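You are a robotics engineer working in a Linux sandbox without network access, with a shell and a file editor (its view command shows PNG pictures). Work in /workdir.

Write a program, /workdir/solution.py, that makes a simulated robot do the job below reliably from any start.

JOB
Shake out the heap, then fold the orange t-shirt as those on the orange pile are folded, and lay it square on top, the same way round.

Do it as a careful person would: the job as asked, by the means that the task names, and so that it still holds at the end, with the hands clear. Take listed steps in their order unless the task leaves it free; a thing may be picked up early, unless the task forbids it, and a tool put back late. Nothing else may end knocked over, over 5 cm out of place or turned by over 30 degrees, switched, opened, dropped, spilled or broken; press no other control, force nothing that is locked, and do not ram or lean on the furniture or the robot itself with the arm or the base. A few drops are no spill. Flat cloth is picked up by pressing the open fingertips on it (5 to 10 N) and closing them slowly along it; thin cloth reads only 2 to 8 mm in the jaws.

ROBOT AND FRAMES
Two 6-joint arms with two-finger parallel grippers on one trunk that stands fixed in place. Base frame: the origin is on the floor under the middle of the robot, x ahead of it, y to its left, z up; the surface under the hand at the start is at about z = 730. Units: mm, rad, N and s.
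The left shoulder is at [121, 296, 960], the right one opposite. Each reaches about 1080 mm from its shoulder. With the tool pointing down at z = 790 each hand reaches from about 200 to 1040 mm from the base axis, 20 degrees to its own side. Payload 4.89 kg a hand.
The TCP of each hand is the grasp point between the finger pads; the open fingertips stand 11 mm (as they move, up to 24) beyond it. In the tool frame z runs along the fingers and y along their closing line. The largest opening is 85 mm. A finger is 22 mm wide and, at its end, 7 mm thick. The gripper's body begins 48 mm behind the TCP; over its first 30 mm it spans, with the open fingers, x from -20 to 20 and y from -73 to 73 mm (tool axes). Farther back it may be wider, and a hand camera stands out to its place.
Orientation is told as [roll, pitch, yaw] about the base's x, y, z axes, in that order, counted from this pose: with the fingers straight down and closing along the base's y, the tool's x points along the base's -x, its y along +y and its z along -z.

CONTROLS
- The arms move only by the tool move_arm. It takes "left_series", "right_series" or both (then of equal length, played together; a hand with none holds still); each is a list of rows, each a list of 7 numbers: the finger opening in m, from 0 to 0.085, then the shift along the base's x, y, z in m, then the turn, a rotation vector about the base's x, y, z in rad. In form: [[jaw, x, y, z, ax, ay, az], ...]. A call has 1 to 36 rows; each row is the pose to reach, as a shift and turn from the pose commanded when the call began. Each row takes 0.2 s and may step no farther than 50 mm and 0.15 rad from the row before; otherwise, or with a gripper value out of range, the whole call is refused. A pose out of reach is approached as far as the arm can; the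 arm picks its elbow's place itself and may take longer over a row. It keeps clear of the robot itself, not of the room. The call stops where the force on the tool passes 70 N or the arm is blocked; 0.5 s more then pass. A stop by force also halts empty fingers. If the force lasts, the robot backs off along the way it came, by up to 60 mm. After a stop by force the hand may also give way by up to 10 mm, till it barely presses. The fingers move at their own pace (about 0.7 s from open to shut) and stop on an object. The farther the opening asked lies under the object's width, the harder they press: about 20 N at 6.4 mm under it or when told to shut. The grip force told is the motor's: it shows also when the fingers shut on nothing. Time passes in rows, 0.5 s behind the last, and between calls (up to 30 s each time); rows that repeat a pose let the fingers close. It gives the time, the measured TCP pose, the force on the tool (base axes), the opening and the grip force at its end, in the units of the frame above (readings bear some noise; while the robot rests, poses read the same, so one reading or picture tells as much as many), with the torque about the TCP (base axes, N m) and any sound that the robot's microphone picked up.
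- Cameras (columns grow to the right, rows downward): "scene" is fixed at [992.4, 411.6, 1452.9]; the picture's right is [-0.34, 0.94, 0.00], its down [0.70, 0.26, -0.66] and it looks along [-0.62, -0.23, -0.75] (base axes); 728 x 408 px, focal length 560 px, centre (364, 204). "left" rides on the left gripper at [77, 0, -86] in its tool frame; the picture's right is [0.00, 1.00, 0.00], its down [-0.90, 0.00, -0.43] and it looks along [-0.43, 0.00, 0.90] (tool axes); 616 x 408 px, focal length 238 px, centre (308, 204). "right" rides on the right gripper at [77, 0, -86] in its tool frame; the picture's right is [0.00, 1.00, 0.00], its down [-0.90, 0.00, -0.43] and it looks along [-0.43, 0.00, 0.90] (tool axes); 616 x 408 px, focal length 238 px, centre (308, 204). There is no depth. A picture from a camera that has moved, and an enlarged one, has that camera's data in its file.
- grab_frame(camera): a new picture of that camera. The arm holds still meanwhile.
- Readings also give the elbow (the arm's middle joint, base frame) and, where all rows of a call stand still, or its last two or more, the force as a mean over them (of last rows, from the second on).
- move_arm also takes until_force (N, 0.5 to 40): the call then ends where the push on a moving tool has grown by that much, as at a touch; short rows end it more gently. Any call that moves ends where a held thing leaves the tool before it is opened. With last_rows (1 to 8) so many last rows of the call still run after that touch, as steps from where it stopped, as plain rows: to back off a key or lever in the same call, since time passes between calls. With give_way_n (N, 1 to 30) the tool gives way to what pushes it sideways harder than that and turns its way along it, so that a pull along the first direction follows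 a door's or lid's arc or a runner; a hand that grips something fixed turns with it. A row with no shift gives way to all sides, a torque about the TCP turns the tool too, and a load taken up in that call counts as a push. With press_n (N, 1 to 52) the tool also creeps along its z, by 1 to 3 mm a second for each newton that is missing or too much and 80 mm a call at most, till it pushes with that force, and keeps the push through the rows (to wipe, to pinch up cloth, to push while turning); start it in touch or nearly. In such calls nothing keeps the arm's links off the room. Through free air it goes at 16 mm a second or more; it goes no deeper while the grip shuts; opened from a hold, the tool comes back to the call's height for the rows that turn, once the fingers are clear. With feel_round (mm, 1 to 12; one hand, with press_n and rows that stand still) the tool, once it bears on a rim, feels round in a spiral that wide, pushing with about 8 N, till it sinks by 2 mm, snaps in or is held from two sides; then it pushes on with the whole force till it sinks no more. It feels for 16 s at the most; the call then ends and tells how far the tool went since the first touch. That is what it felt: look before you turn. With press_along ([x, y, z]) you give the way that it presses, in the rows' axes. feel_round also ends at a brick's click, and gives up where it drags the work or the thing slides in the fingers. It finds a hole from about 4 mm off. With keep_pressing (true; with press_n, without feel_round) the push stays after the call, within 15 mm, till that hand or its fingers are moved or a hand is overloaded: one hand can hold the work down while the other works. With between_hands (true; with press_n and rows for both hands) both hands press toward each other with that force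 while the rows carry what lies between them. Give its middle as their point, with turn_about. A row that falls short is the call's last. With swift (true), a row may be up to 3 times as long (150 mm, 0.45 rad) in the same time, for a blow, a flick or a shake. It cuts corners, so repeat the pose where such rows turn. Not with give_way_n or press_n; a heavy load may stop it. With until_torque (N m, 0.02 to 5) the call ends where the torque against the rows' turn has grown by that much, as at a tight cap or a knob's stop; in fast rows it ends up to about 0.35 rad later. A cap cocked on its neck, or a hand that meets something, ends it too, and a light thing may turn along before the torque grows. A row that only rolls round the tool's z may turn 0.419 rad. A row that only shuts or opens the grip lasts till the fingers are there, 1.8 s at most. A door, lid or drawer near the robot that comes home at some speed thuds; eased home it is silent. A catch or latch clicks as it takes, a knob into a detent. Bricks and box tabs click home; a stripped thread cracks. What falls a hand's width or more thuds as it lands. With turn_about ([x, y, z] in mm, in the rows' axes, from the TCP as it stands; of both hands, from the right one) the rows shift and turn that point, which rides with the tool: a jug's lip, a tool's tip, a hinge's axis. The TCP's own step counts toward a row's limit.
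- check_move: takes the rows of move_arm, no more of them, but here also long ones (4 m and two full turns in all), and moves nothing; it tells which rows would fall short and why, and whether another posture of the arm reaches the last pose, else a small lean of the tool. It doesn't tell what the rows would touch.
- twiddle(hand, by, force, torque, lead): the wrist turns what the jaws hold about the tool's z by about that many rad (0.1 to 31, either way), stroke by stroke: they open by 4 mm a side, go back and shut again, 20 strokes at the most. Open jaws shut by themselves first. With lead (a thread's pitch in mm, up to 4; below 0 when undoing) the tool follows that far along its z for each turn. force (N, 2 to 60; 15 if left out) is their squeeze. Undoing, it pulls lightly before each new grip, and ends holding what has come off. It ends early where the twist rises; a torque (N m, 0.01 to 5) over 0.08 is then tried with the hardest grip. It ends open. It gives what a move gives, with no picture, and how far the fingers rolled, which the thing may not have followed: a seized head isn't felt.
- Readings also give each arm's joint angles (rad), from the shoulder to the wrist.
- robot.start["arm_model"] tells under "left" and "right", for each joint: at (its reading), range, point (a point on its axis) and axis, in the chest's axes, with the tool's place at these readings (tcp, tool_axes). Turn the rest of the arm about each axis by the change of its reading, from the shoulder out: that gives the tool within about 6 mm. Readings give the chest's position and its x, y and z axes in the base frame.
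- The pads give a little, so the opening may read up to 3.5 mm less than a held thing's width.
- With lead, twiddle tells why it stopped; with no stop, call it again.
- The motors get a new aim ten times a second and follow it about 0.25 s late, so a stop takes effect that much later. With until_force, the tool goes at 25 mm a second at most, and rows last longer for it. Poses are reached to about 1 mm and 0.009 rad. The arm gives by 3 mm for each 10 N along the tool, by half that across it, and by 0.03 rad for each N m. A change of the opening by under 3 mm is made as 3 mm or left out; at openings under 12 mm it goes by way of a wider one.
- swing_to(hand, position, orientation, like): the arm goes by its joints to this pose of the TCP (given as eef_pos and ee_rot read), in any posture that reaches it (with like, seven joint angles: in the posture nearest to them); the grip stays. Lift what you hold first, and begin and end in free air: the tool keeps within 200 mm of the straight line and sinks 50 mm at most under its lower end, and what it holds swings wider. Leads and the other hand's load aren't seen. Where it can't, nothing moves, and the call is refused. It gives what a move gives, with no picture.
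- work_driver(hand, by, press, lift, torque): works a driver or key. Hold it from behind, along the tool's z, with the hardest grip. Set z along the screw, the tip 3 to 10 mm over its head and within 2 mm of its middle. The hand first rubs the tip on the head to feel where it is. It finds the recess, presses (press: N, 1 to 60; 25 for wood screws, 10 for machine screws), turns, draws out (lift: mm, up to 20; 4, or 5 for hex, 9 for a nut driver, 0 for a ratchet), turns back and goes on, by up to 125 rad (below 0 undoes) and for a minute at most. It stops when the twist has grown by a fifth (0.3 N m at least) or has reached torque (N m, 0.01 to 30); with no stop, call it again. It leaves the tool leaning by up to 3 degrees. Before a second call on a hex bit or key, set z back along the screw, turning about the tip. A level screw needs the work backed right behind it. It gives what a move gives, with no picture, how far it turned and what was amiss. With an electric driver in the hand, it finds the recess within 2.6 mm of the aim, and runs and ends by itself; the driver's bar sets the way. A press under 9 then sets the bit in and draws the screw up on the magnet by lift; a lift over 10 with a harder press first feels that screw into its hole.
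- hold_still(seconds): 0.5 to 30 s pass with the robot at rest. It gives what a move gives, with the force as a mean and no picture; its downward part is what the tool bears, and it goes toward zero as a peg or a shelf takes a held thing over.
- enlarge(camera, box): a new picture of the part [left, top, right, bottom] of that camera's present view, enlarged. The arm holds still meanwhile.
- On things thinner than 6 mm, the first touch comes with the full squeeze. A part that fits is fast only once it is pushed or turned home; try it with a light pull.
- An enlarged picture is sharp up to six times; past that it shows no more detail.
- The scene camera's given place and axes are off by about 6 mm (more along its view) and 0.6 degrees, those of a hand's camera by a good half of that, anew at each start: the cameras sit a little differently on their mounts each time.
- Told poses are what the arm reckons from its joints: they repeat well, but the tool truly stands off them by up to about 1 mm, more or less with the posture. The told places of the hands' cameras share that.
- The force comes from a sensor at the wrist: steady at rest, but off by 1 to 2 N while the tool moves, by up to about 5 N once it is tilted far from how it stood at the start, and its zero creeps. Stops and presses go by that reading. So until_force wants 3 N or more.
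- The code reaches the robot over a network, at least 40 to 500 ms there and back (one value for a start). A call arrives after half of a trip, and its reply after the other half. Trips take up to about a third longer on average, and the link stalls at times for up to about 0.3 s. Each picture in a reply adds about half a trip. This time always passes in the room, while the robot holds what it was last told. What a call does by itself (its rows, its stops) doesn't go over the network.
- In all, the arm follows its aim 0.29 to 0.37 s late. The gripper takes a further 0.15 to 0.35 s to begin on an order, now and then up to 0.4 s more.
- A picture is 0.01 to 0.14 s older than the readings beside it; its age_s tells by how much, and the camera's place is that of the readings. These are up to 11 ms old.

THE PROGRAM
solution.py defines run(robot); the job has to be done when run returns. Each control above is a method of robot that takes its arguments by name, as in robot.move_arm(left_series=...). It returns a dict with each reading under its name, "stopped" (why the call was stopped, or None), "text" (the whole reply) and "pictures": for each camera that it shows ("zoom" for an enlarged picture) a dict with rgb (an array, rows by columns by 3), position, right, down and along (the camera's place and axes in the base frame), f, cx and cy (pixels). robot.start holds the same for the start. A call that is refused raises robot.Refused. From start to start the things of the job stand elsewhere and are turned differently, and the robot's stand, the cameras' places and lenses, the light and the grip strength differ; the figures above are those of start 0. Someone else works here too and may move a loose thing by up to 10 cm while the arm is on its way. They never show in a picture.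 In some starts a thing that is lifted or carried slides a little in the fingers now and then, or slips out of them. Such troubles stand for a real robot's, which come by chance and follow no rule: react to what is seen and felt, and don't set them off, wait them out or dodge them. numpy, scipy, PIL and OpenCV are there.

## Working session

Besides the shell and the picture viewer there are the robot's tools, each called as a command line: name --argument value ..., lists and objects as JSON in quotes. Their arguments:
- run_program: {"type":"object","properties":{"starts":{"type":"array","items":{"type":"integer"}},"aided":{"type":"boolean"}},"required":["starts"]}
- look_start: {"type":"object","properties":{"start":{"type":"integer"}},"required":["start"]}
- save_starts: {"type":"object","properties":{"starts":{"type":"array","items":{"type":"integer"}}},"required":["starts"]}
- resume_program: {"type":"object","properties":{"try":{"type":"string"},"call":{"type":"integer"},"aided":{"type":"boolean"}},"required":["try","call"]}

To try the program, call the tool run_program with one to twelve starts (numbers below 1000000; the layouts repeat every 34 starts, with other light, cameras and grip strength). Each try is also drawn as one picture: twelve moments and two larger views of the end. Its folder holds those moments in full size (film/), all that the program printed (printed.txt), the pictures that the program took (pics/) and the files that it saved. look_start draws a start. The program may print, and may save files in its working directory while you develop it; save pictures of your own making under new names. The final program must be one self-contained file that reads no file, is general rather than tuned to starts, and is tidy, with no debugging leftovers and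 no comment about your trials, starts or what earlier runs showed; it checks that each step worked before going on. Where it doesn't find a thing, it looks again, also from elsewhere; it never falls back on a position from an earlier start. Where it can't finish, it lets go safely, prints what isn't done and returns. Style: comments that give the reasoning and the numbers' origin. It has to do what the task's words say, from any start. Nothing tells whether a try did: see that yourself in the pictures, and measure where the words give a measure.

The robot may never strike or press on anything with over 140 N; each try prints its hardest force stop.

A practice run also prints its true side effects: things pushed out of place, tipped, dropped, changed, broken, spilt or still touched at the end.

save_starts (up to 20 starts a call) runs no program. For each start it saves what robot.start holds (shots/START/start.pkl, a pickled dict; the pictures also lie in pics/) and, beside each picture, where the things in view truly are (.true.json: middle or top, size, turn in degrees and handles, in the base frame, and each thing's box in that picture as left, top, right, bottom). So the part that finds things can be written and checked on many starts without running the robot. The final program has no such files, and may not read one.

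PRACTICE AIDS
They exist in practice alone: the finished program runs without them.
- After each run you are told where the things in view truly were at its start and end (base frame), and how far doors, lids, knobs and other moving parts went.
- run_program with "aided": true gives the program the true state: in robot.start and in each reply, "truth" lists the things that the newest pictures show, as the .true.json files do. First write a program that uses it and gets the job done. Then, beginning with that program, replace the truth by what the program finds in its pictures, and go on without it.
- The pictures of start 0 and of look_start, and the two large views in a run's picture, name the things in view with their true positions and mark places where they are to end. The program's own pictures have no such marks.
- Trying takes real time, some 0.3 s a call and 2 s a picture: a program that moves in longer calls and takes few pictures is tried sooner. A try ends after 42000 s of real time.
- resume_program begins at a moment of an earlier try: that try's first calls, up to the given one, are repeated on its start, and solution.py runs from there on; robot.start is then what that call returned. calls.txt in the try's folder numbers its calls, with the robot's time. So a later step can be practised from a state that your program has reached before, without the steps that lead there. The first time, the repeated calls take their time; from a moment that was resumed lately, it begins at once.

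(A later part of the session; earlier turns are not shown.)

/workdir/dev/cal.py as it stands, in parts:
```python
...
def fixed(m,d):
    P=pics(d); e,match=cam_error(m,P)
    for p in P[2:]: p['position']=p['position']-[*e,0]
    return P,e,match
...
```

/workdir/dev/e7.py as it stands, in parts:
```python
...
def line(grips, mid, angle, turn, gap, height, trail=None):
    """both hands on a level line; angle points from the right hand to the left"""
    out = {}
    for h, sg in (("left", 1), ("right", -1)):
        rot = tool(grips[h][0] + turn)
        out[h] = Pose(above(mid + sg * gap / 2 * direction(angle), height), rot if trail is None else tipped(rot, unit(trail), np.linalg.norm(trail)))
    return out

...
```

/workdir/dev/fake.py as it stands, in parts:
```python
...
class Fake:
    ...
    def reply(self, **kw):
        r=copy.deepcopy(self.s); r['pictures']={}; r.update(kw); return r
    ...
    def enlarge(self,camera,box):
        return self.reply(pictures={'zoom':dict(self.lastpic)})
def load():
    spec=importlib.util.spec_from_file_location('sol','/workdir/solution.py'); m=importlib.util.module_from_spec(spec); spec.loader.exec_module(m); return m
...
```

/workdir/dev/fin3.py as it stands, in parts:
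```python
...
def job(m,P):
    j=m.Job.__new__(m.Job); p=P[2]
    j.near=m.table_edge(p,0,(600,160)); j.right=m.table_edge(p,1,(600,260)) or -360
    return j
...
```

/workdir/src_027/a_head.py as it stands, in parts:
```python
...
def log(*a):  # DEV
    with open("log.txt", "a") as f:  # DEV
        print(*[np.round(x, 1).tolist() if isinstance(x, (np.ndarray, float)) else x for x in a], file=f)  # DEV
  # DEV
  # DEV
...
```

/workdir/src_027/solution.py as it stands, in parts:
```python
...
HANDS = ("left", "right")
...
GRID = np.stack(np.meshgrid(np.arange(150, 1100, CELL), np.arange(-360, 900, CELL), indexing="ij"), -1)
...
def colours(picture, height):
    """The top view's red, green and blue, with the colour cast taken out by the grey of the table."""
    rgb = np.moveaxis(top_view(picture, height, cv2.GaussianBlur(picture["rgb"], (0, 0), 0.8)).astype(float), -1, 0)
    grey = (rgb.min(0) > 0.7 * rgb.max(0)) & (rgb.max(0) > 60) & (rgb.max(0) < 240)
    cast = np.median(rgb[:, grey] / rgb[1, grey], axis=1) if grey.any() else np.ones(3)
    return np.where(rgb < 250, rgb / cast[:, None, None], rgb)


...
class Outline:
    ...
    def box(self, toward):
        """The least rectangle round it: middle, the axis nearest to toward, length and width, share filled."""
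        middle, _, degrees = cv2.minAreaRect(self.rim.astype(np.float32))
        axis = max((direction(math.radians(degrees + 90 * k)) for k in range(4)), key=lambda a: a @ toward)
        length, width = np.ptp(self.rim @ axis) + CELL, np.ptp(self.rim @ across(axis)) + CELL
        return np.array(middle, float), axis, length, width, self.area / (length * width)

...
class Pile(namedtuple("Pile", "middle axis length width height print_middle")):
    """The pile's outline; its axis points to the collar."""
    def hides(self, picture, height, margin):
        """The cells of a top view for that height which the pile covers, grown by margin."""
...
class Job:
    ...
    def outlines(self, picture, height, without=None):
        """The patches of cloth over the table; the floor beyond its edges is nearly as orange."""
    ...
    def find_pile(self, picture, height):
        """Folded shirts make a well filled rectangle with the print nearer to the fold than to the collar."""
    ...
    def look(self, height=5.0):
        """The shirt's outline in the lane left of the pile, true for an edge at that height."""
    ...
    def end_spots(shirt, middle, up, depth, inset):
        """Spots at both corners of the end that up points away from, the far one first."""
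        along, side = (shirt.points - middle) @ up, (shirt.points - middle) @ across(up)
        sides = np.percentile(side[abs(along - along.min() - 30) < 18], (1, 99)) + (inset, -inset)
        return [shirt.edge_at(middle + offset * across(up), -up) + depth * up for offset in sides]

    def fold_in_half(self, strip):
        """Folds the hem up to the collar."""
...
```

```bash
cd /workdir; cat src/a_head.py src/c_sight.py; ls runs/027_start436; cat runs/027_start436/printed.txt; sed -n 1,110p runs/027_start436/calls.txt | cut -c1-220
```

```text
"""Shake out the orange t-shirt, fold it like those on the pile and lay it on top.

1. Survey: the table's edges, the pile (place, turn, height) and the free lane to its left.
2. Shake out: a cloth that hangs from one point has a corner lowest, and one that hangs from two
   corners lays itself open when it is drawn down onto the table. That is repeated until the hem
   shows; hung from its hem, the shirt comes to lie flat, and it is laid with the print up.
3. Fold: lifted along one fold line, the shirt drops that side behind it and is laid on its face.
   The other side is folded over, then the hem is folded up to the collar.
4. Stack: the pack is lifted by its fold and drawn onto the pile with the print up.

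Every step is checked in the jaws and in a picture; a spoilt fold is shaken out again.
Lengths are in mm, in the base frame; a height is counted from the table.
"""
import math
import pickle  # DEV
import time  # DEV
import traceback  # DEV
from collections import namedtuple
from contextlib import suppress

import cv2
import numpy as np
from scipy import ndimage
from scipy.spatial.transform import Rotation

HANDS = ("left", "right")
TABLE_Z = 730.0
UP = np.array([0.0, 0.0, 1.0])
AHEAD, LEFT = np.array([1.0, 0.0]), np.array([0.0, 1.0])

# The shirt, as measured flat: hem to collar points, width of the body, its middle line to a sleeve's tip, area.
SHIRT_LENGTH, SHIRT_WIDTH, SLEEVE_REACH, SHIRT_AREA = 427.0, 312.0, 238.0, 145000.0


class Setback(Exception):
    """A step did not work; the message tells what was seen or felt."""


def log(*a):  # DEV
    with open("log.txt", "a") as f:  # DEV
        print(*[np.round(x, 1).tolist() if isinstance(x, (np.ndarray, float)) else x for x in a], file=f)  # DEV
  # DEV
  # DEV
def unit(v):
    return np.asarray(v, float) / max(np.linalg.norm(v), 1e-9)


def distance(a, b):
    return np.linalg.norm(np.subtract(a, b), axis=-1)


def wrap(angle):
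    return (angle + math.pi) % (2 * math.pi) - math.pi


def heading(v):
    return math.atan2(v[1], v[0])


def direction(angle):
    return np.array([math.cos(angle), math.sin(angle)])


def across(v):
    return np.array([-v[1], v[0]])


def above(xy, height):
    return np.array([xy[0], xy[1], TABLE_Z + height])


# ---------------------------------------------------------------- seeing

# Pictures are redrawn as seen from straight above, on a grid that covers all that the arms reach.
CELL = 2.0
GRID = np.stack(np.meshgrid(np.arange(150, 1100, CELL), np.arange(-360, 900, CELL), indexing="ij"), -1)
CAMERA_TILT = 0.44  # a hand's camera looks toward the fingers by so many rad
WIDE_BOX, CLOSE_BOX = [100, 0, 516, 276], [188, 124, 428, 283]  # the open fingers only reach into their corners


def top_view(picture, height, image):
    """image (in the picture's pixels) on GRID, true for what lies at that height; 0 outside the picture."""
    rays = np.dstack([GRID, np.full(GRID.shape[:2], TABLE_Z + height)]) - picture["position"]
    scale = picture["f"] / np.maximum(rays @ picture["along"], 1.0)
    column = picture["cx"] - 0.5 + scale * (rays @ picture["right"])
    row = picture["cy"] - 0.5 + scale * (rays @ picture["down"])
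    return cv2.remap(image, column.astype(np.float32), row.astype(np.float32), cv2.INTER_LINEAR)


def colours(picture, height):
    """The top view's red, green and blue, with the colour cast taken out by the grey of the table."""
    rgb = np.moveaxis(top_view(picture, height, cv2.GaussianBlur(picture["rgb"], (0, 0), 0.8)).astype(float), -1, 0)
    grey = (rgb.min(0) > 0.7 * rgb.max(0)) & (rgb.max(0) > 60) & (rgb.max(0) < 240)
    cast = np.median(rgb[:, grey] / rgb[1, grey], axis=1) if grey.any() else np.ones(3)
    return np.where(rgb < 250, rgb / cast[:, None, None], rgb)


def is_orange(r, g, b):
    """By ratios, which hold in light and shade (about r : g : b = 10 : 5 : 2.5) until the sun clips the red."""
    return ((r > 28) & (r - b > 0.42 * r) & (g - b > 0.10 * (r - b)) & (r - g > 0.2 * (r - b))
            | (r > 235) & (r - b > 52))


def patches(mask):
    """The mask's connected patches, the largest first, without threads and without the gaps that the print leaves."""
    filled = ndimage.binary_fill_holes(ndimage.binary_closing(mask, iterations=3))
    labels, _ = ndimage.label(ndimage.binary_opening(filled, np.ones((4, 4))))
    sizes = np.bincount(labels.ravel())[1:]
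    return [labels == k + 1 for k in np.argsort(-sizes)[:4] if sizes[k] * CELL ** 2 > 1500]


def table_edge(picture, axis, start):
    """Going down that axis of GRID from start, the first straight border that is not the mat's or a shirt's."""
    r, g, b = rgb = colours(picture, 0)
    ignored = ndimage.binary_dilation((g > 1.2 * r) | (r > 2.4 * b) & (r > 120) | (rgb.sum(0) == 0), iterations=4)
    level = np.log(rgb + 10)
    step = np.abs(np.roll(level, 2, axis + 1) - np.roll(level, -2, axis + 1)).max(0)
    along = GRID[..., 1 - axis]
    band = (abs(along - start[1 - axis]) < 260) & ~ignored
    share = ((step > 0.16) & band).sum(1 - axis) / np.maximum(band.sum(1 - axis), 200)
    places = GRID[..., axis].max(1 - axis)
    found = places[(share > 0.6) & (places < start[axis])]
    return found.max() - 3 if len(found) else None


class Outline:
    """A patch of orange cloth: its points, its rim, the points of white print on it and its shading."""

    def __init__(self, mask, rgb):
        inner = ndimage.binary_erosion(mask, iterations=4)
        self.points = GRID[mask]
        self.rim = GRID[mask & ~ndimage.binary_erosion(mask)]
        self.print = GRID[inner & (rgb.min(0) > 0.68 * rgb.max(0)) & ~is_orange(*rgb)]
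        self.shade = np.where(inner, np.log(rgb[1] + 10), 0)
        self.area = len(self.points) * CELL ** 2
        self.face_up = len(self.print) * CELL ** 2 > 1200  # the whole print has 6000 mm2

    def extreme(self, toward):
        return self.rim[np.argmax(self.rim @ toward)]

    def outward(self, tip):
        return unit(tip - self.points[distance(self.points, tip) < 45].mean(0))

    def is_corner(self, tip):
        """A straight edge fills half of a circle round it, a square corner a quarter."""
        return (distance(self.points, tip) < 40).sum() * CELL ** 2 < 0.40 * math.pi * 40 ** 2

    def ends(self):
        hull = cv2.convexHull(self.rim.astype(np.float32))[:, 0].astype(float)
        spans = distance(hull[:, None], hull)
        return hull[list(np.unravel_index(spans.argmax(), spans.shape))]

    def box(self, toward):
        """The least rectangle round it: middle, the axis nearest to toward, length and width, share filled."""
        middle, _, degrees = cv2.minAreaRect(self.rim.astype(np.float32))
        axis = max((direction(math.radians(degrees + 90 * k)) for k in range(4)), key=lambda a: a @ toward)
        length, width = np.ptp(self.rim @ axis) + CELL, np.ptp(self.rim @ across(axis)) + CELL
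        return np.array(middle, float), axis, length, width, self.area / (length * width)

    def edge_at(self, point, toward):
        """Where the line through point along toward leaves the cloth."""
        offsets = self.points - point
        on_line = abs(offsets @ across(toward)) < 5
        if not on_line.any():
            raise Setback("the shirt is not where its outline leads one to expect")
        return point + toward * (offsets[on_line] @ toward).max()

    def hem(self):
        """The hem's two corners and the direction to the collar, if the hem lies open; else None.

        No other part of the shirt ends in a rectangle as wide as the body and 150 mm deep.
        """
        points, best, most = self.points[::3], None, 0.86
        for angle in np.arange(0, 2 * math.pi, 0.05):
            up = direction(angle)
            depth, side = points @ up - (self.rim @ up).min(), points @ across(up)
            width = np.ptp(side[depth < 150])
            filled = 3 * CELL ** 2 * (depth < 150).sum() / (150 * max(width, 1))
            if abs(width - SHIRT_WIDTH) < 48 and filled > most:
                best, most = up, filled
        if best is None:
            return None
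        end = self.rim[self.rim @ best < (self.rim @ best).min() + 150]
        return [end[np.argmax(end @ (side * across(best) - best))] for side in (1, -1)], best

    def sleeve_on_top(self, hem_middle, up):
        """Where a sleeve lies on the body: at the end of a side seam, which shows as a thin dark line; or None."""
        feet, slants, depths = np.meshgrid(np.arange(-130, 131, 1.5), np.arange(-0.2, 0.21, 0.01),
                                           np.arange(30, 230, 4), indexing="ij")
        lines = hem_middle + depths[..., None] * up + (feet + slants * depths)[..., None] * across(up)

        def shade(points):
            return ndimage.map_coordinates(self.shade, np.moveaxis(points - GRID[0, 0], -1, 0) / CELL, order=1)

        contrast = np.minimum(shade(lines + 6 * across(up)), shade(lines - 6 * across(up))) - shade(lines)
        sleeves = lines[:, :, -1] + 90 * up  # a sleeve spans 255 to 370 mm from the hem
        on_body = np.minimum(shade(sleeves + 12 * across(up)), shade(sleeves - 12 * across(up))) > 1
        # A seam is 4 to 7 % darker than the cloth beside it nearly all along; a wrinkle's shadow is so only in parts.
        darkness = np.percentile(contrast, 38, axis=-1) * on_body
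        self.dark = darkness.max()  # DEV
        return sleeves.reshape(-1, 2)[darkness.argmax()] if darkness.max() > 0.02 else None

    def collar(self, hem_middle, up):
        """Fits the line of collar and shoulders: the middle of the collar's points, its axis, the mean misfit."""
        sides = np.arange(-120, 121, 4)
        fits = []
        for turn in np.arange(-0.24, 0.25, 0.04):
            axis = direction(heading(up) + turn)
            origin = hem_middle + SHIRT_LENGTH * up
            bins = np.clip(np.round((self.rim - origin) @ across(axis) / 4).astype(int) + 50, 0, 100)
            skyline = np.full(101, -200.0)
            np.maximum.at(skyline, bins, (self.rim - origin) @ axis)
            for shift in range(-64, 65, 4):
                misses = skyline[(sides + shift) // 4 + 50] + shoulder_drop(sides)
                level = np.median(misses)
                fits.append((np.abs(misses - level).mean(), origin + shift * across(axis) + level * axis, axis))
        misfit, middle, axis = min(fits, key=lambda fit: fit[0])
        return middle, axis, misfit

    def laid_flat(self, corners, up):
        """The collar's middle and axis if the shirt has its full size and its print in the middle; else None."""
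        middle = np.mean(corners, 0)
        collar, axis, misfit = self.collar(middle, up)
        print_off = abs((self.print.mean(0) - middle) @ across(unit(collar - middle))) if self.face_up else 0
        # Drooping sleeves hide up to 8 % of the area, and pinched corners curl in by up to 12 mm each.
        whole = (self.area > 0.89 * SHIRT_AREA and distance(collar, middle) > SHIRT_LENGTH - 16
                 and distance(*corners) > SHIRT_WIDTH - 30)
        log("hem", corners[0], corners[1], "collar", collar, "misfit", misfit, "length", distance(collar, middle), self.face_up, "off", float(print_off), whole)  # DEV
        return (collar, axis) if whole and misfit < 5 and print_off < 15 else None


def shoulder_drop(side):
    """How far the shirt's top edge lies under the collar's points, which stand 48 mm from the middle."""
    return np.where(np.abs(side) < 48, 10 * (1 - (side / 48) ** 2), 0.5 * (np.abs(side) - 48))


class Pile(namedtuple("Pile", "middle axis length width height print_middle")):
    """The pile's outline; its axis points to the collar."""

    def hides(self, picture, height, margin):
        """The cells of a top view for that height which the pile covers, grown by margin."""
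        corners = self.middle + np.array([
            i * (self.length / 2 + margin) * self.axis + j * (self.width / 2 + margin) * across(self.axis)
            for i in (1, -1) for j in (1, -1)])
        eye, rise = picture["position"][:2], picture["position"][2] - TABLE_Z
        seen = np.vstack([eye + (corners - eye) * (rise - height) / (rise - level) for level in (0, self.height)])
        cells = np.round((seen - GRID[0, 0]) / CELL)[:, ::-1].astype(np.int32)
        return cv2.fillConvexPoly(np.zeros(GRID.shape[:2], np.uint8), cv2.convexHull(cells), 1) > 0

    def gap_to(self, point):
        offsets = abs(np.array([self.axis, across(self.axis)]) @ (point - self.middle))
        return np.linalg.norm(np.maximum(offsets - (self.length / 2, self.width / 2), 0))

    def beside(self, point):
        """point, moved to the left till open fingers there (up to 30 mm from it, and 18 thick) stay off the pile."""
        while self.gap_to(point) < 48:
            point = point + 2 * LEFT
        return point

    def left_edge(self):
        return self.middle[1] + (self.length * abs(self.axis[1]) + self.width * abs(self.axis[0])) / 2


calls.txt
film
film.png
pics
printed.txt
solution.py
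Starting over: the fingers shut on nothing
While shaking out: stopped in row 11 (right hand): the held thing left the tool; the commanded pose is now the measured one
Starting over: the fingers shut on nothing
Starting over: the fingers shut on nothing
While shaking out: the fingers shut on nothing
Not done: the shirt is not folded neatly on the pile, because the fingers shut on nothing
1 2.9 s move_arm
2 3.0 s enlarge
3 6.9 s move_arm
4 7.1 s enlarge
5 9.0 s move_arm
6 9.1 s enlarge
7 11.2 s move_arm
8 11.3 s enlarge
9 13.3 s move_arm
10 17.9 s move_arm
11 19.0 s move_arm
12 21.1 s move_arm
13 21.2 s enlarge
14 24.0 s move_arm
15 26.4 s move_arm
16 28.3 s move_arm
17 30.7 s move_arm
18 37.7 s move_arm
19 39.9 s move_arm
20 42.5 s move_arm
21 42.6 s enlarge
22 45.4 s move_arm
23 47.8 s move_arm
24 50.6 s move_arm
25 54.6 s move_arm
26 57.5 s move_arm
27 60.6 s move_arm
28 63.0 s move_arm
29 65.6 s move_arm
30 65.8 s enlarge
31 68.6 s move_arm
32 71.2 s move_arm
33 74.2 s move_arm
34 77.9 s move_arm
35 80.9 s move_arm
36 84.1 s move_arm
37 86.6 s move_arm
38 89.0 s move_arm
39 89.1 s enlarge
40 91.9 s move_arm
41 94.7 s move_arm
42 99.6 s move_arm
43 103.2 s move_arm
44 105.6 s move_arm
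45 108.0 s move_arm
46 108.1 s enlarge
47 110.9 s move_arm
48 117.5 s move_arm
49 122.3 s move_arm
50 123.3 s move_arm
51 126.7 s move_arm
52 129.3 s move_arm
53 133.0 s move_arm
54 133.1 s enlarge
55 135.8 s move_arm
56 138.8 s move_arm
57 142.6 s move_arm
58 144.8 s move_arm
59 147.2 s move_arm
60 147.4 s enlarge
61 150.2 s move_arm
62 154.6 s move_arm
63 156.8 s move_arm
64 161.0 s move_arm
65 163.2 s move_arm
66 165.8 s move_arm
67 168.4 s move_arm
68 170.6 s move_arm
69 178.3 s move_arm
70 181.2 s move_arm
71 184.7 s move_arm
72 184.8 s enlarge
73 189.0 s move_arm
74 191.8 s move_arm
75 195.1 s move_arm
76 197.5 s move_arm
77 200.4 s move_arm
78 208.0 s move_arm
79 210.9 s move_arm
80 214.4 s move_arm
81 214.6 s enlarge
82 217.7 s move_arm
83 220.6 s move_arm
84 223.4 s move_arm
85 227.6 s move_arm
86 230.4 s move_arm
87 233.6 s move_arm
88 236.0 s move_arm
89 238.4 s move_arm
90 238.5 s enlarge
91 241.8 s move_arm
92 244.4 s move_arm
93 246.6 s move_arm
94 249.4 s move_arm
95 252.5 s move_arm
96 255.7 s move_arm
97 258.6 s move_arm
98 261.8 s move_arm
99 264.2 s move_arm
100 267.3 s move_arm
101 267.4 s enlarge
102 270.4 s move_arm
103 272.8 s move_arm
104 275.0 s move_arm
105 278.0 s move_arm
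106 282.9 s move_arm
107 286.6 s move_arm
108 289.0 s move_arm
109 291.6 s move_arm
110 291.8 s enlarge
```

```bash
cd /workdir; ls dev; cat dev/build.sh; cat dev/cal.py; ls runs/027_start436/pics | head -60; sed -n 110,260p runs/027_start436/calls.txt | paste -sd' ' | cut -c1-3000
```

```text
all.py
all3.py
base.py
build.sh
c1.py
c2.py
cal.py
caps.py
caps2.py
common.py
e1.py
e2.py
e3.py
e4.py
e5.py
e6.py
e7.py
e8.py
fake.py
fake2.py
fake3.py
feas.py
fin.py
fin2.py
fin3.py
flat.py
lay.py
leaf.py
lib.py
mk.sh
mont.py
obl.py
op.py
reg.py
roll.py
sheet.py
stages.py
t1.py
t2.py
t3.py
t4.py
t5.py
t6.py
taper.py
tile.py
tv.py
v1.py
zoom.py
#!/bin/bash
cd /workdir
cat src/a_head.py src/b_arms.py src/c_sight.py src/d_job.py > solution.py
if [ "$1" = final ]; then grep -v '# DEV$' solution.py | sed -e :a -e '/^\n*$/{$d;N;ba' -e '}' > /tmp/s.py; cp /tmp/s.py solution.py; fi
python3 -m py_compile solution.py && wc -l solution.py
import sys; sys.path.insert(0,'/workdir/dev')
from fin3 import *
TRUE={408:(588,-11),422:(586,11),412:(593,55),420:(641,-6),426:(596,71),429:(567,33),433:(662,-84),436:(594,69),427:(591,57),414:(638,-53),419:(682,11),439:(584,34)}
def cam_error(m,P):
    place=np.array([460.,380.]); cell=np.round((place-m.GRID[0,0])/m.CELL).astype(int)
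    w=np.s_[cell[0]-56:cell[0]+200,cell[1]-50:cell[1]+50]
    t,u=(np.log(m.colours(p,0)[1][w]+10) for p in P[:2])
    sh,match=cv2.phaseCorrelate(t,u,cv2.createHanningWindow(u.shape[::-1],cv2.CV_64F))
    return (np.array(sh[::-1])*m.CELL/2 if match>0.1 and math.hypot(*sh)*m.CELL<50 else np.zeros(2)),match
def fixed(m,d):
    P=pics(d); e,match=cam_error(m,P)
    for p in P[2:]: p['position']=p['position']-[*e,0]
    return P,e,match
if __name__=='__main__':
  for s in TRUE:
    d='runs/027_start%d'%s; m=load(d+'/solution.py'); P,e,match=fixed(m,d); j=job(m,P); pile=j.find_pile(P[3],41)
    wide=j.find_pile(P[2],41)
    print(s,'err',e.round(1),'match %.2f'%match,'pile-true',(pile.middle-TRUE[s]).round(1),'wide',(wide.middle-TRUE[s]).round(1) if wide else None)
    if s==436:
        for p in P:
            if p['n'] in (80,156,245,255,331):
                st=j.outlines(p,5,pile.hides(p,5,6))[0]; mid,up,L,W,f=st.box(m.LEFT)
                spare=min(pile.gap_to(c) for c in m.Job.end_spots(st,mid,up,0,15))-26
                spots=dict(zip(m.HANDS,m.Job.end_spots(st,mid,up,12,15)))
                g=m.choose_grips(spots,dict.fromkeys(m.HANDS,m.heading(up)),slew=0.4,scoop=np.clip(spare/41,0,.2))
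                print('   ',p['n'],'L %.0f W %.0f spare %.0f'%(L,W,spare),{h:v.round() for h,v in spots.items()},{h:np.round(v,2) for h,v in g.items()})
000_left.json
000_left.png
000_right.json
000_right.png
000_scene.json
000_scene.png
002_zoom.json
002_zoom.png
005_zoom.json
005_zoom.png
007_zoom.json
007_zoom.png
009_zoom.json
009_zoom.png
016_zoom.json
016_zoom.png
026_zoom.json
026_zoom.png
039_zoom.json
039_zoom.png
052_zoom.json
052_zoom.png
062_zoom.json
062_zoom.png
072_zoom.json
072_zoom.png
080_zoom.json
080_zoom.png
095_zoom.json
095_zoom.png
107_zoom.json
107_zoom.png
117_zoom.json
117_zoom.png
130_zoom.json
130_zoom.png
141_zoom.json
141_zoom.png
149_zoom.json
149_zoom.png
156_zoom.json
156_zoom.png
170_zoom.json
170_zoom.png
180_zoom.json
180_zoom.png
190_zoom.json
190_zoom.png
198_zoom.json
198_zoom.png
205_zoom.json
205_zoom.png
215_zoom.json
215_zoom.png
223_zoom.json
223_zoom.png
231_zoom.json
231_zoom.png
239_zoom.json
239_zoom.png
110 291.8 s enlarge 111 294.5 s move_arm 112 301.1 s move_arm 113 306.0 s move_arm 114 309.3 s move_arm 115 311.7 s move_arm 116 315.5 s move_arm 117 315.6 s enlarge 118 319.1 s move_arm 119 321.7 s move_arm 120 325.5 s move_arm 121 327.7 s move_arm 122 331.4 s move_arm 123 331.5 s enlarge 124 334.3 s move_arm 125 336.9 s move_arm 126 338.9 s move_arm 127 341.5 s move_arm 128 343.7 s move_arm 129 346.3 s move_arm 130 349.0 s move_arm 131 351.9 s move_arm 132 358.8 s move_arm 133 361.0 s move_arm 134 363.9 s move_arm 135 364.0 s enlarge 136 366.9 s move_arm 137 369.7 s move_arm 138 374.1 s move_arm 139 377.2 s move_arm 140 380.1 s move_arm 141 383.4 s move_arm 142 385.9 s move_arm 143 389.2 s move_arm 144 389.4 s enlarge 145 392.2 s move_arm 146 395.0 s move_arm 147 398.0 s move_arm 148 400.4 s move_arm 149 403.4 s move_arm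 150 406.6 s move_arm 151 409.0 s move_arm 152 411.3 s move_arm 153 411.5 s enlarge 154 414.7 s move_arm 155 417.1 s move_arm 156 421.9 s move_arm 157 425.6 s move_arm 158 427.8 s move_arm 159 430.3 s move_arm 160 430.4 s enlarge 161 433.2 s move_arm 162 435.6 s move_arm 163 440.6 s move_arm 164 445.1 s move_arm 165 447.4 s move_arm 166 449.8 s move_arm 167 450.0 s enlarge 168 452.9 s move_arm 169 455.3 s move_arm 170 457.7 s move_arm 171 463.5 s move_arm 172 466.8 s move_arm 173 470.0 s move_arm 174 473.3 s move_arm 175 475.7 s move_arm 176 475.8 s enlarge 177 478.7 s move_arm 178 481.5 s move_arm 179 486.4 s move_arm 180 490.0 s move_arm 181 492.4 s move_arm 182 495.1 s move_arm 183 495.3 s enlarge 184 498.1 s move_arm 185 500.5 s move_arm 186 505.4 s move_arm 187 509.7 s move_arm 188 512.1 s move_arm 189 514.3 s move_arm 190 514.4 s enlarge 191 517.2 s move_arm 192 523.8 s move_arm 193 528.7 s move_arm 194 532.4 s move_arm 195 534.8 s move_arm 196 537.1 s move_arm 197 537.3 s enlarge 198 540.1 s move_arm 199 542.5 s move_arm 200 546.2 s move_arm 201 548.2 s move_arm 202 550.8 s move_arm 203 550.9 s enlarge 204 553.6 s move_arm 205 558.4 s move_arm 206 560.6 s move_arm 207 563.2 s move_arm 208 565.4 s move_arm 209 568.0 s move_arm 210 570.6 s move_arm 211 573.5 s move_arm 212 573.6 s enlarge 213 577.2 s move_arm 214 579.6 s move_arm 215 586.7 s move_arm 216 588.9 s move_arm 217 592.4 s move_arm 218 592.5 s enlarge 219 595.6 s move_arm 220 598.0 s move_arm 221 604.9 s move_arm 222 606.9 s move_arm 223 609.5 s move_arm 224 609.6 s enlarge 225 612.9 s move_arm 226 615.5 s move_arm 227 617.7 s move_arm 228 620.3 s move_arm 229 622.5 s move_arm 230 625.3 s move_arm 231 628.4 s move_arm 232 630.4 s move_arm 233 637.5 s move_arm 234 639.7 s move_arm 235 642.3 s move_arm 236 642.5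 s enlarge 237 645.6 s move_arm 238 648.0 s move_arm 239 651.0 s move_arm 240 654.5 s move_arm 241 657.5 s move_arm 242 660.5 s move_arm 243 662.9 s move_arm 244 665.8 s move_arm 245 665.9 s enlarge 246 669.0 s move_arm 247 671.8 s move_arm 248 673.9 s move_arm 249 676.7 s move_arm 250 679.9 s move_arm 251 682.5 s move_arm 252 685.3 s move_arm 253 688.5 s mov
```

```bash
cd /workdir; cat dev/fin3.py; cat dev/all3.py; ls runs | sed 's/_.*//' | sort | uniq -c; nproc
```

```text
"""Stripped runs: each check picture of the stack with the pile's earlier outline drawn on it, and the measures."""
import sys,glob,json,cv2,numpy as np,math,importlib.util
from PIL import Image
def load(f):
    spec=importlib.util.spec_from_file_location('sol',f); m=importlib.util.module_from_spec(spec); spec.loader.exec_module(m); return m
def pics(d):
    out=[]
    for f in sorted(glob.glob(d+'/pics/*_zoom.png'),key=lambda f:int(f.split('/')[-1].split('_')[0])):
        c={k:(np.array(v) if isinstance(v,list) else v) for k,v in json.load(open(f[:-3]+'json')).items()}
        c['rgb']=np.array(Image.open(f).convert('RGB')); c['n']=int(f.split('/')[-1].split('_')[0]); out.append(c)
    return out
def job(m,P):
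    j=m.Job.__new__(m.Job); p=P[2]
    j.near=m.table_edge(p,0,(600,160)); j.right=m.table_edge(p,1,(600,260)) or -360
    return j
if __name__=='__main__':
  only_last=sys.argv[1]=='last'; tiles=[]
  for d in sys.argv[2:]:
    m=load(d+'/solution.py'); P=pics(d); j=job(m,P)
    for i,p in enumerate(P):
        if i>5 and p['f']>500 and P[i-1]['f']<500 and P[i-2]['f']>500 and (not only_last or i==len(P)-1):
            pile=j.find_pile(P[i-2],41)
            if pile is None: continue
            s=j.outlines(p,53)[0]; fr=np.array([pile.axis,m.across(pile.axis)]); rim=(s.rim-pile.middle)@fr.T
            oh=np.array([rim.max(0),-rim.min(0)])-np.array([pile.length,pile.width])/2
            sh=fr@(s.print.mean(0)-pile.print_middle) if len(s.print) else np.zeros(2)
            sd=rim[abs(rim[:,0])<pile.length/2-30,1]; b=max(x.max()-np.median(x) for x in (sd[sd>0],-sd[sd<0]))
            print(d[5:],p['n'],'pile %.0fx%.0f'%(pile.length,pile.width),'overhang far,left,near,right',oh.ravel().round(1).tolist(),'shift',sh.round(1).tolist(),'bulge %.1f'%b)
            im=p['rgb'].copy()
            C=np.array([[*(pile.middle+a*(pile.length/2+4)*pile.axis+c*(pile.width/2+4)*m.across(pile.axis)),730+53] for a,c in ((1,1),(1,-1),(-1,-1),(-1,1))])-p['position']
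            uv=np.c_[p['cx']+p['f']*(C@p['right'])/(C@p['along']),p['cy']+p['f']*(C@p['down'])/(C@p['along'])]
            cv2.polylines(im,[uv.round().astype(np.int32)],True,(0,255,255),1)
            im=im[:,104:512].copy(); cv2.putText(im,d[9:]+' %d'%p['n'],(5,20),0,0.7,(255,255,0),2); tiles.append(im)
  while len(tiles)%4: tiles.append(np.zeros_like(tiles[0]))
  cv2.imwrite('view/a.png',np.vstack([np.hstack(tiles[k:k+4]) for k in range(0,len(tiles),4)])[...,::-1])
"""Stripped runs: the lane looks with what the program made of them."""
import sys; sys.path.insert(0,'/workdir/dev')
from fin3 import *
d=sys.argv[1]; lo,hi=int(sys.argv[2]),int(sys.argv[3]); cols=int(sys.argv[4]); k=float(sys.argv[5])
m=load(sys.argv[6] if len(sys.argv)>6 else d+'/solution.py'); P=pics(d); j=job(m,P); pile=j.find_pile(P[3],41); tiles=[]
for p in P[4:]:
    if p['f']>500 or not lo<=p['n']<=hi: continue
    f=j.outlines(p,5,pile.hides(p,5,6))
    im=np.moveaxis(m.colours(p,5),0,-1).clip(0,255).astype(np.uint8)
    txt='%d'%p['n']; t2=''
    if f:
        s=f[0]; h=s.hem(); txt+=' A%.2f P%d'%(s.area/145000,len(s.print)*4)
        if h:
            mid=np.mean(h[0],0); c,ax,mis=s.collar(mid,h[1]); off=abs((s.print.mean(0)-mid)@m.across(m.unit(c-mid))) if s.face_up else 0
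            t2='L%.0f W%.0f m%.1f o%.0f %s'%(m.distance(c,mid),m.distance(*h[0]),mis,off,'FLAT' if s.laid_flat(*h) else '')
    print(txt,t2)
    y0=int((pile.left_edge()-80+360)/2); im=im[15:385,y0:y0+320][::-1,::-1]
    im=cv2.resize(np.ascontiguousarray(im),None,fx=k,fy=k,interpolation=cv2.INTER_AREA)
    cv2.putText(im,txt,(3,13),0,0.45,(255,255,0),1); cv2.putText(im,t2,(3,27),0,0.45,(255,255,0),1); tiles.append(im)
while len(tiles)%cols: tiles.append(np.zeros_like(tiles[0]))
cv2.imwrite('view/a.png',np.vstack([np.hstack(tiles[k:k+cols]) for k in range(0,len(tiles),cols)])[...,::-1])
      1 003
     12 004
      6 005
      6 006
      1 007
      4 008
      6 009
      1 010
      1 011
      1 012
      1 013
     12 014
     12 015
      6 016
      6 017
      6 018
      6 019
     12 020
     12 022
      1 023
     12 024
     12 026
     12 027
      1 syn
2
```

```bash
cd /workdir; cat > dev/h1.py <<'E'
import sys; sys.path.insert(0,'/workdir/dev')
from cal import *
d='runs/027_start436'; m=load(d+'/solution.py'); P,e,match=fixed(m,d); j=job(m,P); pile=j.find_pile(P[3],41)
print(e,pile,[p['n'] for p in P])
tiles=[]
for p in P:
    if p['n'] in (80,156,255,331):
        st=j.outlines(p,5,pile.hides(p,5,6))[0]; mid,up,L,W,f=st.box(m.LEFT)
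        spots=m.Job.end_spots(st,mid,up,12,15)
        im=np.ascontiguousarray(np.moveaxis(m.colours(p,5),0,-1).clip(0,255).astype(np.uint8))
        k=4; im=cv2.resize(im,None,fx=k,fy=k,interpolation=cv2.INTER_CUBIC)
        def px(q): c=(q-m.GRID[0,0])/2*k+k/2; return int(c[1]),int(c[0])
        for q in st.rim: cv2.circle(im,px(q),0,(0,255,255),1)
        for s in spots:
            cv2.circle(im,px(s),3,(0,0,255),-1); cv2.line(im,px(s-20*up),px(s+20*up),(0,0,255),1)
        c=px(np.mean(spots,0)); tiles.append(im[c[1]-260:c[1]+260,c[0]-160:c[0]+200]); print(p['n'],spots,L,W)
cv2.imwrite('view/a.png',np.hstack(tiles)[...,::-1])
E
python3 dev/h1.py; ls runs/027_start436/film
```

```text
[-2.04856567  5.97986733] Pile(middle=array([591.45861816,  67.32001495]), axis=array([0.90700897, 0.42111129]), length=np.float64(226.1607870886961), width=np.float64(184.30880328512004), height=41, print_middle=array([541.97596567,  46.472103  ])) [2, 5, 7, 9, 16, 26, 39, 52, 62, 72, 80, 95, 107, 117, 130, 141, 149, 156, 170, 180, 190, 198, 205, 215, 223, 231, 239, 245, 255, 261, 268, 281, 291, 302, 310, 317, 325, 331]
80 [array([647.70028047, 251.83827607]), array([508.76722355, 253.78776985])] 448.6950697048613 174.8833392400354
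156 [array([655., 254.]), array([509., 256.])] 446.0 180.0
255 [array([593.09482531, 263.99518218]), array([465.09319537, 265.97307373])] 448.0484410576822 169.25711585003188
331 [array([604.69876646, 257.97335215]), array([472.75524006, 263.97278171])] 450.92660382017607 172.19333622960238
00_0s.png
01_26s.png
02_69s.png
03_92s.png
04_127s.png
05_189s.png
06_242s.png
07_344s.png
08_430s.png
09_537s.png
10_739s.png
11_804s.png
```

View /workdir/view/a.png

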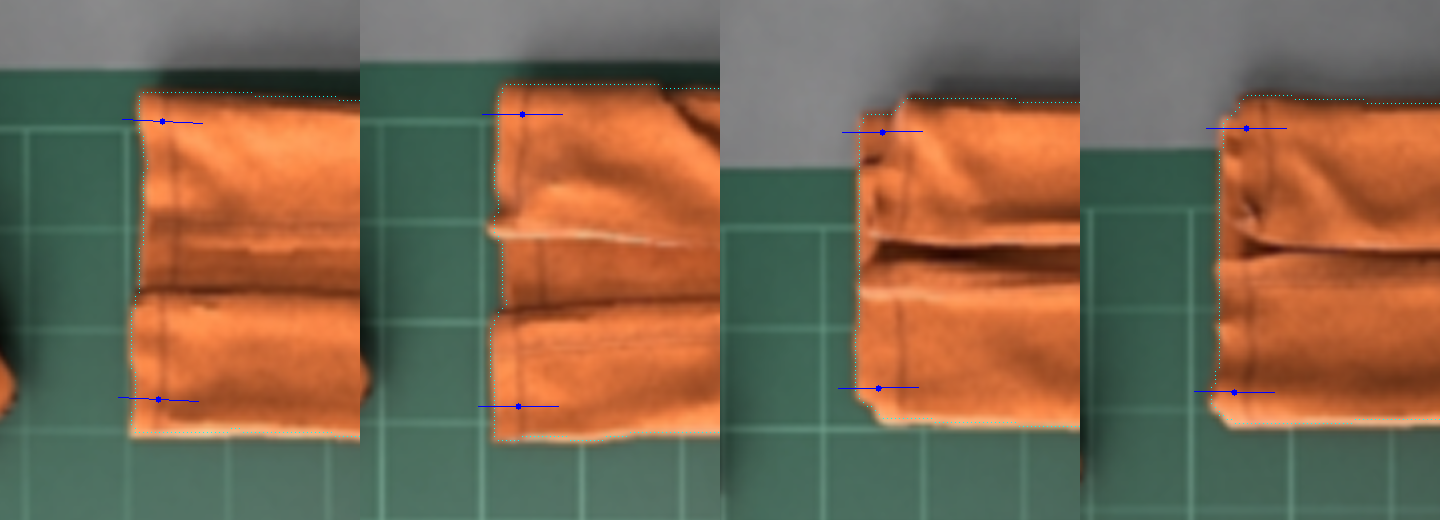

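```bash
cd /workdir; cat > dev/diag1.py <<'E'


def run(robot):
    job = Job(robot)
    job.camera_error = np.array([-2.04856567, 5.97986733])
    job.near, job.right = 250.0, -360.0
    job.pile = Pile(np.array([591.45861816, 67.32001495]), np.array([0.90700897, 0.42111129]), 226.16, 184.3, 41.0, np.array([541.976, 46.472]))
    p = robot.start["pictures"]["zoom"]
    p = dict(p, position=np.array(p["position"]) - [*job.camera_error, 0])
    log(robot.start.get("truth"))
    strip = job.outlines(p, 5, job.pile.hides(p, 5, 6))[0]
    play = job.hands.play
    def spy(rows, **o):
        r = play(rows, **o)
        if "press_n" in o:
            log(job.hands.reply["text"])
            for hand in HANDS:
                robot.enlarge(camera=hand, box=[208, 200, 408, 333])
        return r
    job.hands.play = spy
    try:
        job.fold_in_half(strip)
        job.look(14)
    except Setback as s:
        log("SETBACK", s)
        robot.enlarge(camera="scene", box=[200, 100, 500, 270])
    print(open("log.txt").read())
E
bash dev/build.sh; cat dev/diag1.py >> solution.py; python3 -m py_compile solution.py
```

```text
1162 solution.py
```

resume_program --try "027_start436" --call 60 --aided true

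```text
start 436: the program ran to its end; ended at 169 s after 13 calls; force stops 0; side effects: club tee is still touched; picture: runs/028_start436/film.png
truly, at the start (base frame, mm): orange t-shirt middle [658.0, 376.0, 763.0], its own corners (two of the hem, then the upper outer ends) [[663.0, 420.0, 731.0], [669.0, 365.0, 732.0], [664.0, 260.0, 731.0], [595.0, 403.0, 733.0]], the middle of its top edge [661.0, 343.0, 782.0], 18% lying open; folded orange t-shirt middle [594.0, 69.0, 761.0], turned -66.0 degrees; folded orange t-shirt middle [601.0, 76.0, 740.0], turned -68.0 degrees; round brush middle [452.0, 769.0, 781.0], turned -100.0 degrees; rod oil bottle middle [461.0, 819.0, 786.0], turned -100.0 degrees
truly, at the end (base frame, mm): orange t-shirt middle [589.0, 476.0, 738.0], its own corners (two of the hem, then the upper outer ends) [[595.0, 248.0, 736.0], [562.0, 256.0, 740.0], [654.0, 576.0, 755.0], [531.0, 583.0, 742.0]], the middle of its top edge [593.0, 676.0, 732.0], 48% lying open; folded orange t-shirt middle [601.0, 76.0, 740.0], turned -68.0 degrees; folded orange t-shirt middle [594.0, 69.0, 761.0], turned -66.0 degrees
truly, parts that move: window handle turns from 0 (shut) to 90 (open) degrees: 0 at the start, 0 to 0 on the way, 0 at the end
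ight_mean force: [-0.6, 0.7, 3.35]
right_ft_torque: [-0.19, -0.04, -0.05]
right_opening: 1.7
right_finger_force: 25.1
right_joint angles: [0.824, 0.913, 0.0, 1.374, 2.571, 1.593, 0.845]
right_elbow: [282.9, -168.0, 1219.8]
left joints allow a turn about the tool's z of: [3.142, -2.967]
right joints allow a turn about the tool's z of: [2.094, -3.84]
chest position: [-0.3, -0.3, 960.1]
chest axes: [[1.0, 0.0, 0.0002], [0.0, 1.0, 0.0001], [-0.0002, -0.0001, 1.0]]
  call 3 t=156.9 dt=2.5 real 15  l [649.0, 249.0, 746.0] o=45.9
  call 4 t=160.9 dt=4.0 real 32  l [646.0, 252.0, 735.0] o=0.0 [1.6, -1.1, 5.9]
clock: 160.9
left_eef_pos: [650.6, 247.0, 757.8]
left_ee_rot: [0.201, 0.192, -0.044]
left_contact_force: [1.6, -1.1, 5.9]
left_mean force: [0.81, -0.79, 2.17]
left_ft_torque: [0.06, 0.05, 0.01]
left_opening: 0.0
left_finger_force: 19.3
left_joint angles: [0.138, 0.71, 0.0, 1.623, 2.122, 1.752, 0.093]
left_elbow: [334.1, 375.0, 1282.3]
right_eef_pos: [506.6, 251.3, 758.1]
right_ee_rot: [0.201, -0.204, -0.045]
right_contact_force: [-0.6, -0.1, 6.6]
right_mean force: [-0.76, -0.05, 6.84]
right_ft_torque: [-0.14, -0.02, -0.04]
right_opening: 1.7
right_finger_force: 25.4
right_joint angles: [0.824, 0.913, 0.0, 1.374, 2.571, 1.593, 0.845]
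right_elbow: [283.7, -168.1, 1219.9]
left joints allow a turn about the tool's z of: [3.142, -2.967]
chest position: [-0.3, -0.3, 960.1]
chest axes: [[1.0, 0.0, 0.0002], [0.0, 1.0, 0.0001], [-0.0002, -0.0001, 1.0]]
  call 5 t=163.6 dt=2.7 real 17  l [648.0, 249.0, 746.0] o=52.5
  call 6 t=168.2 dt=4.6 real 36  l [646.0, 251.0, 735.0] o=0.0 [1.8, -1.0, 5.5]
clock: 168.2
left_eef_pos: [650.4, 246.5, 758.0]
left_ee_rot: [0.199, 0.202, -0.045]
left_contact_force: [1.8, -1.0, 5.5]
left_mean force: [0.99, -0.76, 2.16]
left_ft_torque: [0.09, 0.05, 0.0]
left_opening: 0.0
left_finger_force: 17.5
left_joint angles: [0.138, 0.714, 0.0, 1.613, 2.107, 1.751, 0.093]
left_elbow: [335.0, 375.1, 1281.0]
right_eef_pos: [506.6, 251.4, 758.1]
right_ee_rot: [0.201, -0.204, -0.045]
right_contact_force: [-0.2, -0.1, 6.4]
right_mean force: [-0.69, -0.08, 6.8]
right_ft_torque: [-0.14, 0.02, -0.02]
right_opening: 1.7
right_finger_force: 24.7
right_joint angles: [0.824, 0.913, 0.0, 1.374, 2.571, 1.593, 0.845]
right_elbow: [284.0, -168.1, 1220.2]
left joints allow a turn about the tool's z of: [3.142, -2.967]
chest position: [-0.3, -0.3, 960.1]
chest axes: [[1.0, 0.0, 0.0002], [0.0, 1.0, 0.0001], [-0.0002, -0.0001, 1.0]]
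SETBACK the fingers shut on nothing
```

```bash
cd /workdir; cp src_027/solution.py solution.py; grep -v "chest\|joint\|elbow" runs/028_start436/printed.txt | cut -c1-900; ls runs/028_start436 runs/028_start436/pics; python3 - <<'E'
import glob,cv2,numpy as np
fs=sorted(glob.glob('/workdir/runs/028_start436/pics/*_zoom.png'))
ims=[cv2.resize(cv2.imread(f),(500,332)) for f in fs]
print(fs)
while len(ims)%3: ims.append(ims[0]*0)
cv2.imwrite('/workdir/view/a.png',np.vstack([np.hstack(ims[k:k+3]) for k in range(0,len(ims),3)]))
E
```

```text
[{'name': 'orange t-shirt', 'centre': [589.0, 477.0, 738.0], 'corners': [[496.0, 253.0, 740.0], [666.0, 246.0, 737.0], [679.0, 662.0, 745.0], [541.0, 690.0, 732.0]], 'top_z': 767.0, 'own_corners': [[594.0, 249.0, 736.0], [560.0, 259.0, 740.0], [655.0, 579.0, 755.0], [531.0, 583.0, 742.0]], 'lies_open': 0.48, 'neck': [593.0, 676.0, 732.0]}]
HALF 448.0 176.1 0.9 room 40.4 {'left': array([647.94012107, 250.18186424]), 'right': array([508.79441139, 253.80849039])} {'left': (np.float64(-0.042143725302176804), np.float64(-0.20000000000000007), np.float64(0.2)), 'right': (np.float64(-0.042143725302176804), np.float64(0.19999999999999984), np.float64(0.2))}
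  call 1 t=150.0 dt=2.6 real 2  l [649.0, 249.0, 748.0] o=39.9 r [508.0, 253.0, 749.0] o=39.9
  call 2 t=154.4 dt=4.4 real 29  l [647.0, 252.0, 735.0] o=0.0 r [511.0, 256.0, 735.0] o=1.7 [0.3, -0.7, 5.7] [-0.8, 0.1, 6.9]
clock: 154.4
left_eef_pos: [651.7, 247.3, 757.9]
left_ee_rot: [0.2, 0.203, -0.045]
left_contact_force: [0.3, -0.7, 5.7]
left_mean force: [0.78, -0.96, 2.0]
left_ft_torque: [0.01, 0.02, 0.03]
left_opening: 0.0
left_finger_force: 20.1
right_eef_pos: [506.5, 251.3, 758.1]
right_ee_rot: [0.201, -0.204, -0.045]
right_contact_force: [-0.8, 0.1, 6.9]
right_mean force: [-0.6, 0.7, 3.35]
right_ft_torque: [-0.19, -0.04, -0.05]
right_opening: 1.7
right_finger_force: 25.1
  call 3 t=156.9 dt=2.5 real 15  l [649.0, 249.0, 746.0] o=45.9
  call 4 t=160.9 dt=4.0 real 32  l [646.0, 252.0, 735.0] o=0.0 [1.6, -1.1, 5.9]
clock: 160.9
left_eef_pos: [650.6, 247.0, 757.8]
left_ee_rot: [0.201, 0.192, -0.044]
left_contact_force: [1.6, -1.1, 5.9]
left_mean force: [0.81, -0.79, 2.17]
left_ft_torque: [0.06, 0.05, 0.01]
left_opening: 0.0
left_finger_force: 19.3
right_eef_pos: [506.6, 251.3, 758.1]
right_ee_rot: [0.201, -0.204, -0.045]
right_contact_force: [-0.6, -0.1, 6.6]
right_mean force: [-0.76, -0.05, 6.84]
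right_ft_torque: [-0.14, -0.02, -0.04]
right_opening: 1.7
right_finger_force: 25.4
  call 5 t=163.6 dt=2.7 real 17  l [648.0, 249.0, 746.0] o=52.5
  call 6 t=168.2 dt=4.6 real 36  l [646.0, 251.0, 735.0] o=0.0 [1.8, -1.0, 5.5]
clock: 168.2
left_eef_pos: [650.4, 246.5, 758.0]
left_ee_rot: [0.199, 0.202, -0.045]
left_contact_force: [1.8, -1.0, 5.5]
left_mean force: [0.99, -0.76, 2.16]
left_ft_torque: [0.09, 0.05, 0.0]
left_opening: 0.0
left_finger_force: 17.5
right_eef_pos: [506.6, 251.4, 758.1]
right_ee_rot: [0.201, -0.204, -0.045]
right_contact_force: [-0.2, -0.1, 6.4]
right_mean force: [-0.69, -0.08, 6.8]
right_ft_torque: [-0.14, 0.02, -0.02]
right_opening: 1.7
right_finger_force: 24.7
SETBACK the fingers shut on nothing

runs/028_start436:
calls.txt
film
film.png
log.txt
pics
printed.txt
solution.py

runs/028_start436/pics:
081_zoom.json
081_zoom.png
085_zoom.json
085_zoom.png
086_zoom.json
086_zoom.png
089_zoom.json
089_zoom.png
090_zoom.json
090_zoom.png
094_zoom.json
094_zoom.png
095_zoom.json
095_zoom.png
096_zoom.json
096_zoom.png
['/workdir/runs/028_start436/pics/081_zoom.png', '/workdir/runs/028_start436/pics/085_zoom.png', '/workdir/runs/028_start436/pics/086_zoom.png', '/workdir/runs/028_start436/pics/089_zoom.png', '/workdir/runs/028_start436/pics/090_zoom.png', '/workdir/runs/028_start436/pics/094_zoom.png', '/workdir/runs/028_start436/pics/095_zoom.png', '/workdir/runs/028_start436/pics/096_zoom.png']
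```

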